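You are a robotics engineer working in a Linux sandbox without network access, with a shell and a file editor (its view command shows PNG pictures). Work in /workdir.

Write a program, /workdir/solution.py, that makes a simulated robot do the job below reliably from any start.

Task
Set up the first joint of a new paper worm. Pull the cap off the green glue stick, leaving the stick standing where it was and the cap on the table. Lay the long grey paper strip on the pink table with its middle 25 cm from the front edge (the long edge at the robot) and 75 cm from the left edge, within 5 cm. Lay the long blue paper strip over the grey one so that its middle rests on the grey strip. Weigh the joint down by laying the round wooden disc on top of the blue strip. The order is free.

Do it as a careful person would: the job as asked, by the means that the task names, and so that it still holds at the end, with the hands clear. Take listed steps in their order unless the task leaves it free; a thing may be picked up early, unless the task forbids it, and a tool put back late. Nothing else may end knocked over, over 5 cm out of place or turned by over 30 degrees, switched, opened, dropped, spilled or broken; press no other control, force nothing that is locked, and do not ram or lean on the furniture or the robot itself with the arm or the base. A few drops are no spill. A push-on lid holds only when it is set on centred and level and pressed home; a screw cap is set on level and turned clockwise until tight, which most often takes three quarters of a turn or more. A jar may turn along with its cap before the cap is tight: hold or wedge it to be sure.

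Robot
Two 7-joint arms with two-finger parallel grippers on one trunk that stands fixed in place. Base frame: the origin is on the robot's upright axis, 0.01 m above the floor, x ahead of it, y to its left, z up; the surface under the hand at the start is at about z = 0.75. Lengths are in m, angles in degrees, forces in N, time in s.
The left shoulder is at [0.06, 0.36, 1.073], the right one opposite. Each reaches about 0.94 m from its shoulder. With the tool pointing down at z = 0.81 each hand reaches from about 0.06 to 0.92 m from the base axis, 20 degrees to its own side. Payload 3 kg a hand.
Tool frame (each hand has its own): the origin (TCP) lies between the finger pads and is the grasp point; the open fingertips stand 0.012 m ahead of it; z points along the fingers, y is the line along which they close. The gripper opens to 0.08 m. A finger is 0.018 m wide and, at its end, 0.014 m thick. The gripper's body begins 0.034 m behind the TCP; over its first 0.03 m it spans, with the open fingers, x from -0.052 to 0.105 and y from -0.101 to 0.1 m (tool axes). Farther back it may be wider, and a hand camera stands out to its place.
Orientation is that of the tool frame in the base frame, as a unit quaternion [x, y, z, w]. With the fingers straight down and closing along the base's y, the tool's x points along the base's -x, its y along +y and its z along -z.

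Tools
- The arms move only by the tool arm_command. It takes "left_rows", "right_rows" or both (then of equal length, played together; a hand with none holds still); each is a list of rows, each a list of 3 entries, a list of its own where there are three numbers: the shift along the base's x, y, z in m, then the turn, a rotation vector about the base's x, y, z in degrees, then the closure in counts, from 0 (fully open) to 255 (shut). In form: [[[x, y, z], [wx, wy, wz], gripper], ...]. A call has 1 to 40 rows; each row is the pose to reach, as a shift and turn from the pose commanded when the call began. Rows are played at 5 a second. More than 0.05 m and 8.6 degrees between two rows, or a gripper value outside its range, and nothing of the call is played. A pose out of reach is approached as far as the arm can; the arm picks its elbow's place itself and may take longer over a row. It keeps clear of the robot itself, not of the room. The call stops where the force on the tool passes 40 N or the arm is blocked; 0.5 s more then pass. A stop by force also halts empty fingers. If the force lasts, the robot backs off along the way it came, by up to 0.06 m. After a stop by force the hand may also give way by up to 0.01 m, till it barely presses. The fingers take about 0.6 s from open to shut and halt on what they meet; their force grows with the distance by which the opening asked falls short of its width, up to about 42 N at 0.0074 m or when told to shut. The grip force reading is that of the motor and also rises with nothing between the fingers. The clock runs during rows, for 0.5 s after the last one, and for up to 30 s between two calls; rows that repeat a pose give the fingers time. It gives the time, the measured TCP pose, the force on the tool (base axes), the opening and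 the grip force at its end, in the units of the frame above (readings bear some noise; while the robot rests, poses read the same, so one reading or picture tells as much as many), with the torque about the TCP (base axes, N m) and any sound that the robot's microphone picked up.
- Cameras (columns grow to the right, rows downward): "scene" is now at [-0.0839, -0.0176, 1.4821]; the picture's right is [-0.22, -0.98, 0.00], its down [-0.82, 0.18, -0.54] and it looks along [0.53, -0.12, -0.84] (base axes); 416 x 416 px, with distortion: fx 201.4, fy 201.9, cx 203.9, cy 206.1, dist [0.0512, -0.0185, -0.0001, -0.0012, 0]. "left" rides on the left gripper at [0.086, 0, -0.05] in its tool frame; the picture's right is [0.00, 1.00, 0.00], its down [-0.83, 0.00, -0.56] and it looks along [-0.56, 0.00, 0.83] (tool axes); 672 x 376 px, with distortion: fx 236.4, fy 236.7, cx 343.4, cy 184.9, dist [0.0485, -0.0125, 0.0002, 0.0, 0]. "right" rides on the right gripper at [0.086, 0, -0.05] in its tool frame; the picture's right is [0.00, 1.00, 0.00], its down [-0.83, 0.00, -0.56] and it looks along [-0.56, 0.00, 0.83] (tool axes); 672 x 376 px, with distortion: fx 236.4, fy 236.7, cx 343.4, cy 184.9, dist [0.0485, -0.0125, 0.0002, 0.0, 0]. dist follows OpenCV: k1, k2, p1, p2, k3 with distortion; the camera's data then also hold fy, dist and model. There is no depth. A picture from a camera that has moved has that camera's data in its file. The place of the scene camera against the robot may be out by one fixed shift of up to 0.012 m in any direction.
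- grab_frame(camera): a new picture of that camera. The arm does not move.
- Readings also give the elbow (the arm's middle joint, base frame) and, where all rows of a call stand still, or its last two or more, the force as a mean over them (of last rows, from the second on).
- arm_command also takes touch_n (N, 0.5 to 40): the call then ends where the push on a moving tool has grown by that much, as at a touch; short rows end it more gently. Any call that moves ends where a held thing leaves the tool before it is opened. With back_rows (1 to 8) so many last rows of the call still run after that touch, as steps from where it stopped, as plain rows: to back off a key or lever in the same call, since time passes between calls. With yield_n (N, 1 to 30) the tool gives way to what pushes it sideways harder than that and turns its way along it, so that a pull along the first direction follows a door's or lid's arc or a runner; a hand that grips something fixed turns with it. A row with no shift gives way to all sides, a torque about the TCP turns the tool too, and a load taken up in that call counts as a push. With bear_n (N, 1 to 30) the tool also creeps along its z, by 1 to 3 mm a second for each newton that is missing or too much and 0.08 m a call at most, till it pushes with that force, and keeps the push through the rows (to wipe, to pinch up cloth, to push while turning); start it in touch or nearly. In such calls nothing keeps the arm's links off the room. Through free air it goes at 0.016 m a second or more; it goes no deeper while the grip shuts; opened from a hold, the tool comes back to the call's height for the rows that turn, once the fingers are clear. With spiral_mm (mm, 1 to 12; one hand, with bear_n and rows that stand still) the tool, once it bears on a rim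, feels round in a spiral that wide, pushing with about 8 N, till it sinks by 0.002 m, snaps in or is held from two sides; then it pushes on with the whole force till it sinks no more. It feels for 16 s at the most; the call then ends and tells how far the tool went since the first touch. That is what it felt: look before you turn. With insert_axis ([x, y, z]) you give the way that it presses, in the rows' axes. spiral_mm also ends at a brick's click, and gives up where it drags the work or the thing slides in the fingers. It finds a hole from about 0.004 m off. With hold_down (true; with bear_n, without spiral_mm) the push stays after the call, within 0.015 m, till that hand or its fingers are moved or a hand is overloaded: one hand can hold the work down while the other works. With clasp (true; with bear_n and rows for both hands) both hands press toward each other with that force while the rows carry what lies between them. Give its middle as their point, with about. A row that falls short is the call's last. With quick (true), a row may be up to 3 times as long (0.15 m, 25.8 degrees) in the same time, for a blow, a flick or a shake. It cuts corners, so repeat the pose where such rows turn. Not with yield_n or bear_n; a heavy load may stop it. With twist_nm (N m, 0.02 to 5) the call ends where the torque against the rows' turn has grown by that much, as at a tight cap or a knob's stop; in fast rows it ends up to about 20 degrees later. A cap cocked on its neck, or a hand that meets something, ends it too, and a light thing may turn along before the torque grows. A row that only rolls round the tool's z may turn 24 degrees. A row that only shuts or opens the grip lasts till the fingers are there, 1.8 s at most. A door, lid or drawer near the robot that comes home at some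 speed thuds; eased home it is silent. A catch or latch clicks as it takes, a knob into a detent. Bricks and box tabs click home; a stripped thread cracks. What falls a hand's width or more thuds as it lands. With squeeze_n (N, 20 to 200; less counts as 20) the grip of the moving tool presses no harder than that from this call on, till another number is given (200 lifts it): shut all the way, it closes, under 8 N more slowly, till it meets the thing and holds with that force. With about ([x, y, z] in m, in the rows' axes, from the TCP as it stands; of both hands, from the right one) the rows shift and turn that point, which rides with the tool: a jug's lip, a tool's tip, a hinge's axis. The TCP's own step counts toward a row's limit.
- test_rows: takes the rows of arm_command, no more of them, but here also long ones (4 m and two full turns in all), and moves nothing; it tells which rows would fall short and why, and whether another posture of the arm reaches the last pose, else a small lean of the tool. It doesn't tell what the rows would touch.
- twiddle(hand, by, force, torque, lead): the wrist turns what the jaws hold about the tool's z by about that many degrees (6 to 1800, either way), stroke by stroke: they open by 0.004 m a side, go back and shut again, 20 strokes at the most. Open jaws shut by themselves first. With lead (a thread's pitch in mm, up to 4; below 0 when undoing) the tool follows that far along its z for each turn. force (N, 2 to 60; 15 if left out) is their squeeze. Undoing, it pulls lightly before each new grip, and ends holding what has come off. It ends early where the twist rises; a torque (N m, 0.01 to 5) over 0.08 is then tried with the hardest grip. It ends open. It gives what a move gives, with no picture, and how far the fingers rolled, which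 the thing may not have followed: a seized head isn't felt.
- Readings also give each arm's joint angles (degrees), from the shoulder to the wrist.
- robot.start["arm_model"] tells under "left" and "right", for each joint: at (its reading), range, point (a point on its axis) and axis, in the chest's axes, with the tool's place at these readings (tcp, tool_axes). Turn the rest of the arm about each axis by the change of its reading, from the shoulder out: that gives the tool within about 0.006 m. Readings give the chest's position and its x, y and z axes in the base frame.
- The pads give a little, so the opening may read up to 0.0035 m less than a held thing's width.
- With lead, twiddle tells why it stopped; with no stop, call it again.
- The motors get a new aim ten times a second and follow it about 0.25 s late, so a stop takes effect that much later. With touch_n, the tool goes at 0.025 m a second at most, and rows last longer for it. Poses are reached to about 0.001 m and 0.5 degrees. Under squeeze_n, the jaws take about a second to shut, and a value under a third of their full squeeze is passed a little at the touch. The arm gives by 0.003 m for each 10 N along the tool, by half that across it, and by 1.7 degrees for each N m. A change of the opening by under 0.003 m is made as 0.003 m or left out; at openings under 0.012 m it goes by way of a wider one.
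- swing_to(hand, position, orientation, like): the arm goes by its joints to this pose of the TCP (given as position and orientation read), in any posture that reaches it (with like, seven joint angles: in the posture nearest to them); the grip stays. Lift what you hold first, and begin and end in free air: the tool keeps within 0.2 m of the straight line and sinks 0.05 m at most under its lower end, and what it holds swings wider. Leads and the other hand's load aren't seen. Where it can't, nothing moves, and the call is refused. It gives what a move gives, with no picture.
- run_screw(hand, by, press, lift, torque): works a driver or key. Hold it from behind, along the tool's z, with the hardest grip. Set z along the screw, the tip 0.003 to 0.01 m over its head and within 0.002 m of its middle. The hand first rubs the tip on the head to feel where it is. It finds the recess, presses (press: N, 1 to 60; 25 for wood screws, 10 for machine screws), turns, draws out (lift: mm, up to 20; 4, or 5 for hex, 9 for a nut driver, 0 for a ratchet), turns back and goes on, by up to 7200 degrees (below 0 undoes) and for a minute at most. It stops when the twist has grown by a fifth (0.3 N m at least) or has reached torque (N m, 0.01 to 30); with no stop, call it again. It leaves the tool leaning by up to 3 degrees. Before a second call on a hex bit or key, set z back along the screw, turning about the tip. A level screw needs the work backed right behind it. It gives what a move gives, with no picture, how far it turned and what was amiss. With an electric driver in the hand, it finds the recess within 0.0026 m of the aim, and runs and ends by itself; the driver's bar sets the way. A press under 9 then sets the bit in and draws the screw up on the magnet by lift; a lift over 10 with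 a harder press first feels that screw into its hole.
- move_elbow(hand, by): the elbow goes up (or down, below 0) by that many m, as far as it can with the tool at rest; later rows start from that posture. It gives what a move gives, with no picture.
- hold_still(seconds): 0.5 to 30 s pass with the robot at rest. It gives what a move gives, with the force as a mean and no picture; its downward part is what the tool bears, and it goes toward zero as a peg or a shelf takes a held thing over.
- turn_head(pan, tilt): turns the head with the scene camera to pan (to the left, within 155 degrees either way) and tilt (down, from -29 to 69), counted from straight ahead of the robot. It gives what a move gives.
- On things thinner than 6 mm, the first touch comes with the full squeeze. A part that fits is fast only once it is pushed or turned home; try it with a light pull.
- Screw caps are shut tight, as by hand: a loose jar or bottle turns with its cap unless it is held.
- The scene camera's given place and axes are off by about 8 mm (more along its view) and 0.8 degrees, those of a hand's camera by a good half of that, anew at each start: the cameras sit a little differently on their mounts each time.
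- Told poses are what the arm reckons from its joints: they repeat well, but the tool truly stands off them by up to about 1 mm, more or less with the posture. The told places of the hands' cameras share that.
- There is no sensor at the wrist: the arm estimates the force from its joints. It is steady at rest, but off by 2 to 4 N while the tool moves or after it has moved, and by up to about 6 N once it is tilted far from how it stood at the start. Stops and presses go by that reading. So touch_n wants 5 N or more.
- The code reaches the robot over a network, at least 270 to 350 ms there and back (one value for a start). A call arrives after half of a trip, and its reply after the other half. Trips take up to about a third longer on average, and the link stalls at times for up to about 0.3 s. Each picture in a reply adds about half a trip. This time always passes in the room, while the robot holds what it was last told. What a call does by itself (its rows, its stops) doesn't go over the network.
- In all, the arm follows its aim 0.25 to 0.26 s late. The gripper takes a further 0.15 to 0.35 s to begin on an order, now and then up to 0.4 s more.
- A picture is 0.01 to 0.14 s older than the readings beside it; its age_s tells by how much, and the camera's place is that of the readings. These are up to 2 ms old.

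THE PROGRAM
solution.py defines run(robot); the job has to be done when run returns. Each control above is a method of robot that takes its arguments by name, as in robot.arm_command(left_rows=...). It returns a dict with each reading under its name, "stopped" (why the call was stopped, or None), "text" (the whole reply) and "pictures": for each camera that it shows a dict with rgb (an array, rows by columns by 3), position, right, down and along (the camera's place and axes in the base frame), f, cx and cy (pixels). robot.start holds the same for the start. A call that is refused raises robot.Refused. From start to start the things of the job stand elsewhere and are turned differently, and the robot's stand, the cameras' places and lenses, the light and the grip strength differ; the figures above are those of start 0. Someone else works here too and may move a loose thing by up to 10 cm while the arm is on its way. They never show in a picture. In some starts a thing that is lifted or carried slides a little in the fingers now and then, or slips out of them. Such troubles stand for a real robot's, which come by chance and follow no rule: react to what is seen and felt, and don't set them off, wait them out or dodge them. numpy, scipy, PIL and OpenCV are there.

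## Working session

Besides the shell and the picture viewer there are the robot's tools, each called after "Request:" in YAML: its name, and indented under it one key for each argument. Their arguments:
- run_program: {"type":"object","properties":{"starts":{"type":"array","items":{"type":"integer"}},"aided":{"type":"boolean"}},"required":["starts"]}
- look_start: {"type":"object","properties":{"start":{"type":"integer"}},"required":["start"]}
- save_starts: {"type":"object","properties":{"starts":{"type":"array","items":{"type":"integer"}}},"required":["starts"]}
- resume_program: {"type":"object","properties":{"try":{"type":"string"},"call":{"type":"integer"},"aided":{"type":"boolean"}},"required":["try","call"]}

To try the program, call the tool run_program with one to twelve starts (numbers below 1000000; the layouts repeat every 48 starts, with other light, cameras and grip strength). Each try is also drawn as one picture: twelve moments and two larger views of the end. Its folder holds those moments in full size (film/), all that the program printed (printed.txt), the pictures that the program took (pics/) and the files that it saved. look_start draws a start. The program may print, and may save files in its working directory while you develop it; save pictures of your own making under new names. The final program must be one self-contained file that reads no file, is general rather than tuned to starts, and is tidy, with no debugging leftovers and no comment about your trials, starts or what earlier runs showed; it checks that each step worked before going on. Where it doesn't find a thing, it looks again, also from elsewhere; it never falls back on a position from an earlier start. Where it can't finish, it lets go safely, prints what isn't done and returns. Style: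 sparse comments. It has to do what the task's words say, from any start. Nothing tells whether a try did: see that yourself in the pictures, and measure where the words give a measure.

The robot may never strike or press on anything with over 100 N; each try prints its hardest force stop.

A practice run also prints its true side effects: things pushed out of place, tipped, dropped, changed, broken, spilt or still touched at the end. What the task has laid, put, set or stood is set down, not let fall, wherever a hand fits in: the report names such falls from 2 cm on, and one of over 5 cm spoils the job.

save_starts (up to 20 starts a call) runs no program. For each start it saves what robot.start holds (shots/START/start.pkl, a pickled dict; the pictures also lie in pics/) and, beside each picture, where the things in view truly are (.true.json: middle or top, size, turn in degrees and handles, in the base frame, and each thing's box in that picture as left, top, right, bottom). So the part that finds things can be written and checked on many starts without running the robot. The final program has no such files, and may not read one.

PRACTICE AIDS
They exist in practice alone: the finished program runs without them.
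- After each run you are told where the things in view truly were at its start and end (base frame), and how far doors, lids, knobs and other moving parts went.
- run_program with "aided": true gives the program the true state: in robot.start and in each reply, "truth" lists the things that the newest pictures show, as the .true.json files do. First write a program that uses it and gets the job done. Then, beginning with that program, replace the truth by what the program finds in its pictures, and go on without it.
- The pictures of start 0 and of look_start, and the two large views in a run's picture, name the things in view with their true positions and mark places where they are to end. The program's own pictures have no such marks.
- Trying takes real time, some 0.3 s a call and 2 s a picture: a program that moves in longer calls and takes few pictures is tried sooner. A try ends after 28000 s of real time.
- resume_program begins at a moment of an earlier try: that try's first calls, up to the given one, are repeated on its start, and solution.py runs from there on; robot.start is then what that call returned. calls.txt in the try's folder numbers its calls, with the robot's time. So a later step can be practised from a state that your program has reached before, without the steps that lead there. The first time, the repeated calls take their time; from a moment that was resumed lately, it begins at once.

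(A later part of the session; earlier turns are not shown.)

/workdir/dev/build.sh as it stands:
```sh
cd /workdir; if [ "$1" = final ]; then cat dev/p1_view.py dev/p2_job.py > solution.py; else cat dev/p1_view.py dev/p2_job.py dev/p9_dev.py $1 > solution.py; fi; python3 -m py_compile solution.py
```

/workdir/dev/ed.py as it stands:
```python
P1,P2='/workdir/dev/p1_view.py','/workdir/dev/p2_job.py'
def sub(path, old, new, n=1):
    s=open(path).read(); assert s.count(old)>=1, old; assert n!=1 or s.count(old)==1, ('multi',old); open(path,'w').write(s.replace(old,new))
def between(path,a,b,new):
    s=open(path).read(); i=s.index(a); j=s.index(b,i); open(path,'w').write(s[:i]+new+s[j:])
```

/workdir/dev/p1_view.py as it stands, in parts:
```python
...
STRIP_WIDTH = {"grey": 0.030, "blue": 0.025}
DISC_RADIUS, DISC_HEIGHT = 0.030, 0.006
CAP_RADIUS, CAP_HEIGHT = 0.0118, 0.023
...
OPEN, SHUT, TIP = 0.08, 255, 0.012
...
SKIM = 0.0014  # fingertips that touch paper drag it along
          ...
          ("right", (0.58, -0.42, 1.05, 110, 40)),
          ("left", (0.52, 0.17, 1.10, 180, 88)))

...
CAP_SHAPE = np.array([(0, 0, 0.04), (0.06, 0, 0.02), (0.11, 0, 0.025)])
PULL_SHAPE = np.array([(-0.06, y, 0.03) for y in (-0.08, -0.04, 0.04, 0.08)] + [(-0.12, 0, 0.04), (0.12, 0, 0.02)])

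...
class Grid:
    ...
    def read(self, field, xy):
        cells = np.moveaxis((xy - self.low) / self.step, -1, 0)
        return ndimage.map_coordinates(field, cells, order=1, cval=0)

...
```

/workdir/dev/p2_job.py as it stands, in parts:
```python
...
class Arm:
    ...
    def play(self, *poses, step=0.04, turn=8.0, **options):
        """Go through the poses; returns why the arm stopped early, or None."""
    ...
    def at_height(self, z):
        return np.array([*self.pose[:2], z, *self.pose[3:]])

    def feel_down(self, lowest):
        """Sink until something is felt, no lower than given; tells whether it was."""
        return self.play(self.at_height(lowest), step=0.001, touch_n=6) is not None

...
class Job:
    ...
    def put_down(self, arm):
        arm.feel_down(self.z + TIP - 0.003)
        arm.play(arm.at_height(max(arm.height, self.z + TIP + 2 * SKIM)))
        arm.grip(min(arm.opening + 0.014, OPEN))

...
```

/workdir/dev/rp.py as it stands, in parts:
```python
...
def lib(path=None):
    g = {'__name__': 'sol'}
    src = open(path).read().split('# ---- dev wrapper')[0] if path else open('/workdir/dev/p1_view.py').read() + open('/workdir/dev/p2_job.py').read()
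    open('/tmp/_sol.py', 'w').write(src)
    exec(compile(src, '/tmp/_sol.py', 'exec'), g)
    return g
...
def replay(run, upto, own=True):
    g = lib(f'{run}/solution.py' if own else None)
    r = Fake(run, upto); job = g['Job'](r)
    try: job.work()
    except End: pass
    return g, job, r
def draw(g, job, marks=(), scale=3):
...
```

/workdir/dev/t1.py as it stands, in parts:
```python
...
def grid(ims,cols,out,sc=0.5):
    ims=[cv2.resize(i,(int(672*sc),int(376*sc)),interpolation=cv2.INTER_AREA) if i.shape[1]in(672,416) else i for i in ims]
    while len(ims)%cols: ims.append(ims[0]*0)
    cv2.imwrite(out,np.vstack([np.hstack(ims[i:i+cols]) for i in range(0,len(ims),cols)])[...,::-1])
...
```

```bash
cd /workdir && grep -B3 ">> trouble" runs/016_start28/log.txt | cut -c1-260; N=$(grep -B1 -m1 ">> trouble" runs/016_start28/log.txt | head -1 | cut -d' ' -f1); python3 - $N <<'E'
import sys; sys.path.insert(0,'/workdir/dev')
from rp import *
g,job,r=replay('runs/016_start28',int(sys.argv[1]))
t=job.table; print(t.stick)
for yaw in (110,100,120,90,130,80,140,70):
    xy=g['placed'](g['PULL_SHAPE'],(*t.stick,yaw)); print(yaw,(t.grid.read(t.high,xy)-g['PULL_SHAPE'][:,2]).round(3))
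xy=g['placed'](g['PULL_SHAPE'],(*t.stick,110))
im=draw(g,job,[(p,r,(0,0,255)) for p,r in zip(xy,g['PULL_SHAPE'][:,2])],2)
cv2.imwrite('v/a.png',im)
E
grep "TRUE wooden\|>>\|/hover/go\|put_down/feel" runs/016_start30/log.txt | cut -c1-100
```

```text
103 None uncap/plan_pull/reaches r None None None  right hand would fall short: row 4, 5, 6 (row 4: the arm is stretched; short by 0.048 m and 8.0 degrees; another posture of the arm reaches the last pose)
104 None uncap/plan_pull/reaches r None None None  right hand would fall short: row 4, 5 (row 4: the arm is stretched; short by 0.008 m and 1.0 degrees; another posture of the arm reaches the last pose)
105 None uncap/plan_pull/reaches r None None None  right hand would fall short: row 4, 5, 6 (row 4: the arm is stretched; short by 0.048 m and 8.0 degrees; another posture of the arm reaches the last pose)
  >> trouble: no way for both hands to the glue stick
--
119 None uncap/plan_pull/reaches r None None None  right hand would fall short: row 4, 5, 6 (row 4: the arm is stretched; short by 0.049 m and 8.0 degrees; another posture of the arm reaches the last pose)
120 None uncap/plan_pull/reaches r None None None  right hand would fall short: row 4, 5 (row 4: the arm is stretched; short by 0.008 m and 1.0 degrees; another posture of the arm reaches the last pose)
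121 None uncap/plan_pull/reaches r None None None  right hand would fall short: row 4, 5, 6 (row 4: the arm is stretched; short by 0.049 m and 8.0 degrees; another posture of the arm reaches the last pose)
  >> trouble: no way for both hands to the glue stick
trouble: no way for both hands to the glue stick
[ 0.658 -0.322]
110 [ 0.06   0.031  0.025 -0.012  0.007  0.09 ]
100 [ 0.059  0.031  0.013 -0.026  0.003  0.091]
120 [0.061 0.032 0.034 0.005 0.018 0.089]
90 [ 0.059  0.031  0.002 -0.03   0.01   0.092]
130 [0.059 0.032 0.034 0.022 0.035 0.089]
80 [ 0.058  0.032 -0.006 -0.023  0.022  0.083]
140 [0.044 0.034 0.032 0.039 0.054 0.089]
70 [ 0.047  0.033 -0.008 -0.006  0.005  0.063]
      TRUE wooden disc [0.422, -0.145, 0.771] 0
24 55.2 slide/hover/go l [0.7735, 0.2198, 0.9091] [-1.1, -0.3, 0.3] 0.08  
35 81.4 slide/hover/go r [0.7237, -0.0749, 0.9092] [0.1, -1.1, 1.1] 0.08  
45 97.6 bridge/hover/go r [0.6729, -0.0266, 0.9085] [1.5, -0.3, 0.9] 0.08  
66 138.0 carry/hover/go l [0.4247, -0.1464, 0.909] [-0.8, 1.4, -0.3] 0.08  
      TRUE wooden disc [0.422, -0.145, 0.783] 0
      TRUE wooden disc [0.524, 0.079, 0.783] 0
78 160.7 carry/put_down/feel_down l [0.5239, 0.0775, 0.7824] [-2.3, 1.2, 1.9] 0.0578 stopped in row 
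      TRUE wooden disc [0.523, 0.079, 0.771] 0
87 173.3 make_way/put_aside/carry/hover/go l [0.5219, 0.0814, 0.9082] [-0.3, 0.0, -1.0] 0.0798  
      TRUE wooden disc [0.522, 0.078, 0.783] 1
      TRUE wooden disc [0.408, 0.034, 0.783] 0
97 192.5 make_way/put_aside/carry/put_down/feel_down l [0.4097, 0.0328, 0.7827] [1.7, 0.3, -1.3] 0.0
      TRUE wooden disc [0.408, 0.033, 0.771] 0
103 202.3 slide/hover/go l [0.479, 0.1353, 0.908] [0.7, 1.2, -0.6] 0.08  
113 220.1 slide/hover/go l [0.5424, 0.072, 0.908] [-1.4, 1.4, -1.1] 0.08  
115 222.3 carry/hover/go l [0.4086, 0.0351, 0.9089] [1.0, 0.4, -1.1] 0.08  
      TRUE wooden disc [0.408, 0.033, 0.783] 0
      TRUE wooden disc [0.491, 0.068, 0.771] 1
  >> the disc slipped out
128 242.9 carry/hover/go l [0.4929, 0.0695, 0.9091] [0.0, 0.4, -1.1] 0.08  
      TRUE wooden disc [0.491, 0.068, 0.784] 1
      TRUE wooden disc [0.522, 0.082, 0.784] 1
      TRUE wooden disc [0.517, 0.083, 0.784] 1
140 263.4 carry/put_down/feel_down l [0.5186, 0.0818, 0.7821] [0.7, -0.8, -0.7] 0.0581 stopped in ro
      TRUE wooden disc [0.517, 0.082, 0.771] 1
  >> done
```

View /workdir/v/a.png

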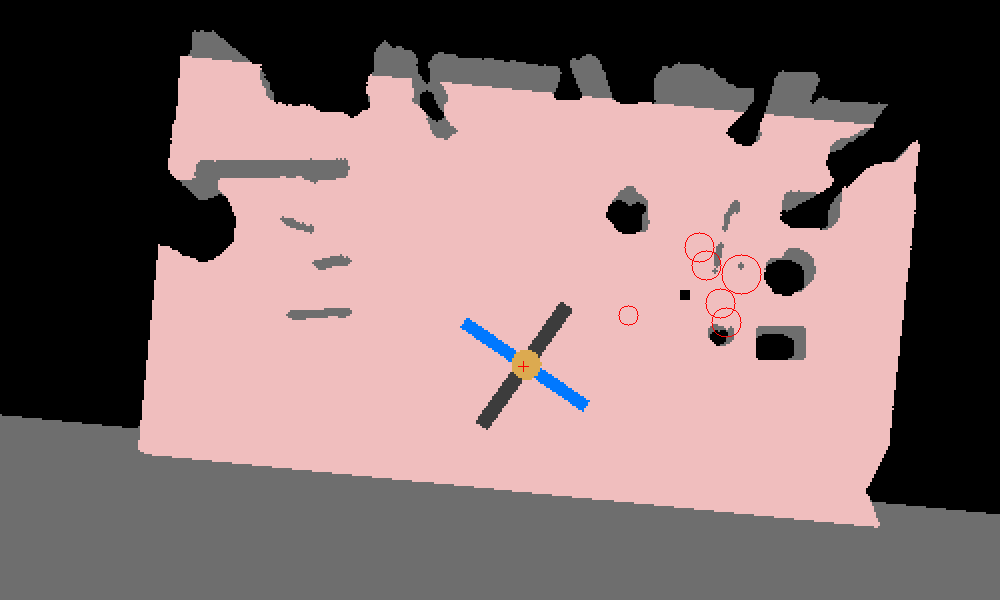

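```bash
cd /workdir && python3 dev/sv.py table 016_start28:4 016_start28:6 016_start28:8 016_start28:10 2>&1 | tail -3 || true; cat dev/sv.py | head -13; grep -v snapshot runs/016_start30/log.txt | awk '$1>=45 && $1<=86 || /TRUE/' | cut -c1-90 | sed -n 8,60p
```

```text
# sv.py mask run:call run:call ...  -> v/a.png
import sys; sys.path.insert(0,'/workdir/dev')
from rp import *
g=lib(); ims=[]
for a in sys.argv[2:]:
    run,i=a.split(':'); v=views_of(g,'runs/'+run,[int(i)])[0]
    im=v.rgb.astype(np.uint8)[...,::-1].copy()
    for m,c in zip(sys.argv[1].split(','),((0,255,0),(0,255,255),(255,255,0))):
        if m=='none': continue
        e=v.table if m=='table' else v.coloured(m); im[e&~g['morph'](e,cv2.MORPH_ERODE,1)]=c
    im=im[::-1,::-1].copy(); cv2.putText(im,a,(4,14),0,0.45,(0,0,0),1); ims.append(im)
if len(ims)%2 and len(ims)>1: ims.append(ims[0]*0)
cv2.imwrite('/workdir/v/a.png',np.vstack([np.hstack(ims[i:i+2]) for i in range(0,len(ims),2)]))
45 97.6 bridge/hover/go r [0.6729, -0.0266, 0.9085] [1.5, -0.3, 0.9] 0.08  
48 101.2 bridge/look/stand_back r [0.4585, 0.1291, 1.0183] [0.9, -0.1, 0.1] 0.08  
50 105.7 bridge/press/go r [0.6727, -0.0264, 0.7947] [-0.7, 0.4, 0.3] 0.08  
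52 110.5 bridge/press/feel_down r [0.6724, -0.0267, 0.7813] [0.2, -0.8, 2.7] 0.08 stopped 
53 111.9 bridge/press/go r [0.6733, -0.0264, 0.7811] [-0.2, -1.0, 11.1] 0.08  
54 112.9 bridge/drag/go r [0.6723, -0.0277, 0.7813] [0.6, -0.8, 10.3] 0.0799  
55 114.5 bridge/grip r [0.6723, -0.0278, 0.7813] [-0.3, -1.2, 10.2] 0.0701  
      TRUE blue [0.673, -0.027, 0.771] 0.785
57 119.7 bridge/drag/go r [0.5245, 0.0801, 0.7812] [3.1, -1.0, 9.4] 0.0721  
      TRUE blue [0.525, 0.08, 0.77] 0.784
58 121.6 bridge/grip r [0.5244, 0.0801, 0.7813] [0.6, 0.2, -0.5] 0.0799  
      TRUE blue [0.524, 0.08, 0.768] 0.769
59 122.9 bridge/rise r [0.5228, 0.0798, 0.7931] [0.5, -0.7, 0.4] 0.08  
      TRUE grey [0.519, 0.081, 0.768] 0.77
60 124.5 bridge/rise/go r [0.523, 0.0802, 0.9088] [1.2, 0.6, 0.9] 0.08  
61 126.1 bridge/look/stand_back r [0.5329, 0.0731, 1.0185] [0.0, 1.8, 1.5] 0.08  
63 129.1 bridge/look/stand_back r [0.4461, 0.0596, 1.0187] [-0.1, 1.0, 1.0] 0.08  
65 133.8 carry/hover/park/go r [0.3299, -0.5776, 1.0485] [1.0, 0.1, 0.8] 0.08  
66 138.0 carry/hover/go l [0.4247, -0.1464, 0.909] [-0.8, 1.4, -0.3] 0.08  
68 140.6 carry/pick/go l [0.4228, -0.1447, 0.7947] [0.5, -0.8, -0.2] 0.08  
70 142.1 carry/pick/go l [0.4226, -0.1466, 0.7897] [0.5, 0.0, -0.4] 0.08  
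71 145.8 carry/pick/feel_down l [0.4234, -0.1465, 0.7813] [1.3, -0.3, 0.3] 0.08 stopped in
72 146.9 carry/pick/go l [0.4234, -0.1462, 0.7823] [1.5, 0.1, 0.2] 0.08  
73 149.5 carry/pick/grip l [0.4231, -0.1465, 0.7823] [1.6, -0.2, 0.4] 0.0578  
74 150.9 carry/go l [0.4231, -0.1469, 0.7945] [0.4, -1.2, -0.9] 0.0578  
      TRUE wooden disc [0.422, -0.145, 0.783] 0
75 154.7 carry/go l [0.525, 0.0778, 0.794] [-0.8, -0.4, 1.7] 0.0578  
      TRUE wooden disc [0.524, 0.079, 0.783] 0
77 156.2 carry/centre_on_joint/go l [0.5235, 0.0784, 0.7944] [-0.6, 0.1, 1.4] 0.0578  
78 160.7 carry/put_down/feel_down l [0.5239, 0.0775, 0.7824] [-2.3, 1.2, 1.9] 0.0578 stopp
      TRUE grey [0.54, 0.084, 0.768] 0.77
      TRUE blue [0.545, 0.083, 0.768] 0.769
      TRUE wooden disc [0.523, 0.079, 0.771] 0
79 161.7 carry/put_down l [0.5231, 0.0779, 0.7833] [-1.6, 0.1, -0.3] 0.0578  
      TRUE grey [0.547, 0.086, 0.768] 0.77
      TRUE blue [0.552, 0.084, 0.769] 0.77
80 163.4 carry/put_down/grip l [0.5231, 0.0778, 0.7833] [-1.5, -0.5, -0.8] 0.0718  
81 164.6 carry/rise l [0.5229, 0.0779, 0.7952] [-1.3, -0.7, -0.7] 0.0718  
82 166.4 carry/rise/go l [0.5234, 0.078, 0.9085] [-0.3, -0.2, -0.3] 0.0798  
83 168.0 carry/look/stand_back l [0.4767, 0.0837, 1.0186] [-0.1, 1.7, 0.3] 0.0798  
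85 171.0 carry/look/stand_back l [0.4635, 0.1236, 1.0183] [0.5, 2.1, -0.1] 0.0798  
      TRUE wooden disc [0.522, 0.078, 0.783] 1
      TRUE wooden disc [0.408, 0.034, 0.783] 0
      TRUE wooden disc [0.408, 0.033, 0.771] 0
      TRUE grey [0.519, 0.081, 0.768] 0.769
      TRUE blue [0.524, 0.079, 0.769] 0.77
      TRUE wooden disc [0.408, 0.033, 0.783] 0
      TRUE wooden disc [0.491, 0.068, 0.771] 1
      TRUE blue [0.519, 0.081, 0.769] 0.769
      TRUE wooden disc [0.491, 0.068, 0.784] 1
      TRUE wooden disc [0.522, 0.082, 0.784] 1
      TRUE wooden disc [0.517, 0.083, 0.784] 1
      TRUE wooden disc [0.517, 0.082, 0.771] 1
```

View /workdir/v/a.png

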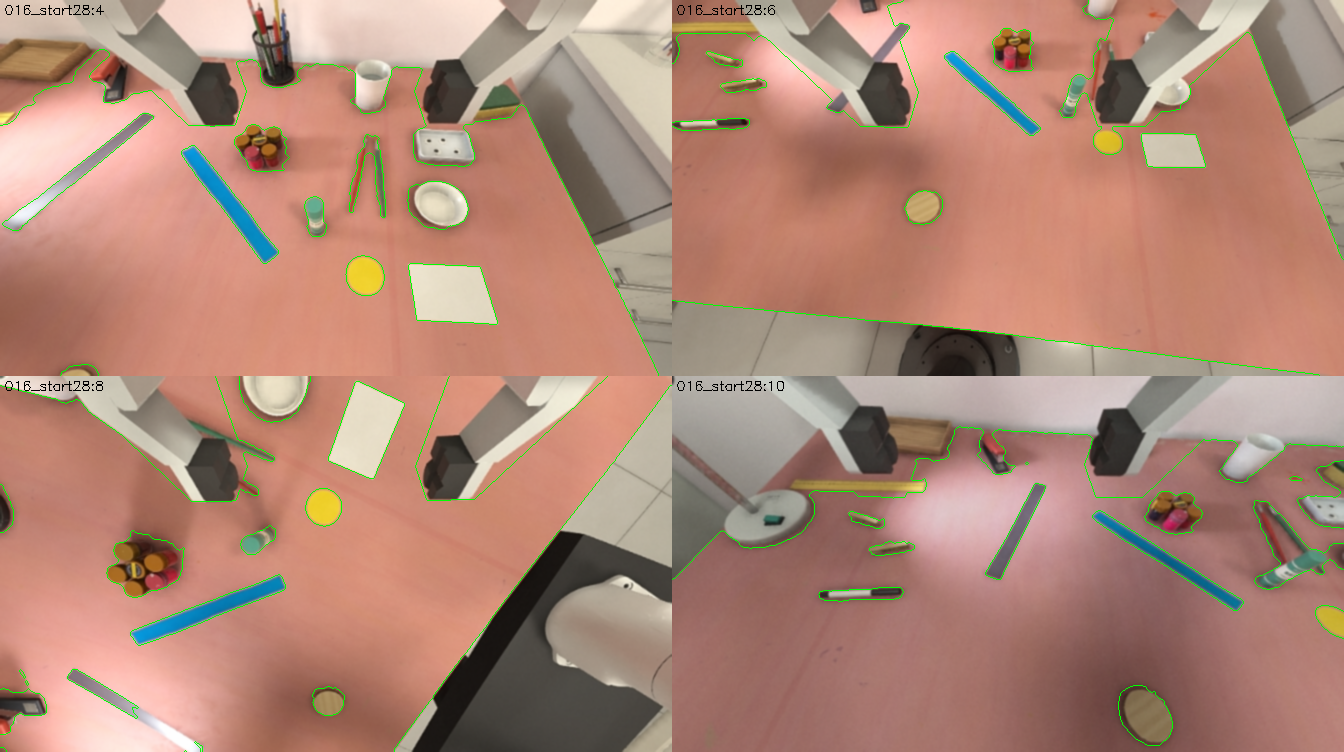

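```bash
cd /workdir && python3 - <<'E'
import sys; sys.path.insert(0,'/workdir/dev')
from ed import *
sub(P1,'''          ("left", (0.52, 0.17, 1.10, 180, 88)))''','''          ("left", (0.50, 0.06, 1.10, 145, 88)),
          ("left", (0.52, 0.17, 1.10, 180, 88)))''')
sub(P2,'''        arm.feel_down(self.z + TIP - 0.003)
        arm.play(arm.at_height(max(arm.height, self.z + TIP + 2 * SKIM)))
''','''        arm.feel_down(self.z + TIP + SKIM + JOINT_HEIGHT)
''')
sub(P1,'''DISC_RADIUS, DISC_HEIGHT =''','''JOINT_HEIGHT = 0.002  # two strips lying loosely; pressed together they creep
DISC_RADIUS, DISC_HEIGHT =''')
E
for r in runs/01[56]_*; do grep -v snapshot $r/log.txt | awk -v r=$r '/^[0-9]/{st=$3; n=$1} /TRUE (grey|blue)/{ if (st ~ /put_down|pick|rise|uncap|centre_on/) print r,n,st,$2,$3,$4}'; done; sh dev/build.sh
```

```text
runs/015_start12 58 bridge/rise grey [0.502, 0.111,
runs/015_start14 75 bridge/rise grey [0.495, 0.113,
runs/015_start14 75 bridge/rise blue [0.497, 0.112,
runs/015_start15 58 bridge/rise grey [0.497, 0.118,
runs/015_start15 58 bridge/rise blue [0.498, 0.118,
runs/015_start2 58 bridge/rise grey [0.485, 0.115,
runs/015_start7 76 carry/put_down/grip blue [0.444, 0.143,
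runs/016_start19 60 bridge/rise grey [0.504, 0.128,
runs/016_start20 77 carry/put_down/feel_down grey [0.444, 0.05,
runs/016_start21 59 bridge/rise grey [0.474, 0.042,
runs/016_start21 77 carry/put_down/feel_down grey [0.473, 0.045,
runs/016_start21 77 carry/put_down/feel_down blue [0.475, 0.046,
runs/016_start22 59 bridge/rise grey [0.475, 0.025,
runs/016_start23 58 bridge/rise grey [0.527, 0.192,
runs/016_start25 59 slide/rise blue [0.653, -0.048,
runs/016_start25 76 bridge/rise grey [0.492, 0.048,
runs/016_start26 31 slide/rise grey [0.473, 0.019,
runs/016_start26 42 slide/rise blue [0.631, -0.078,
runs/016_start27 31 slide/rise grey [0.501, 0.098,
runs/016_start27 77 carry/put_down/feel_down grey [0.499, 0.112,
runs/016_start27 77 carry/put_down/feel_down blue [0.5, 0.113,
runs/016_start27 78 carry/put_down grey [0.498, 0.117,
runs/016_start27 78 carry/put_down blue [0.499, 0.118,
runs/016_start29 60 bridge/rise grey [0.475, 0.125,
runs/016_start30 59 bridge/rise grey [0.519, 0.081,
runs/016_start30 78 carry/put_down/feel_down grey [0.54, 0.084,
runs/016_start30 78 carry/put_down/feel_down blue [0.545, 0.083,
runs/016_start30 79 carry/put_down grey [0.547, 0.086,
runs/016_start30 79 carry/put_down blue [0.552, 0.084,
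runs/016_start30 135 carry/pick/grip blue [0.519, 0.081,
```

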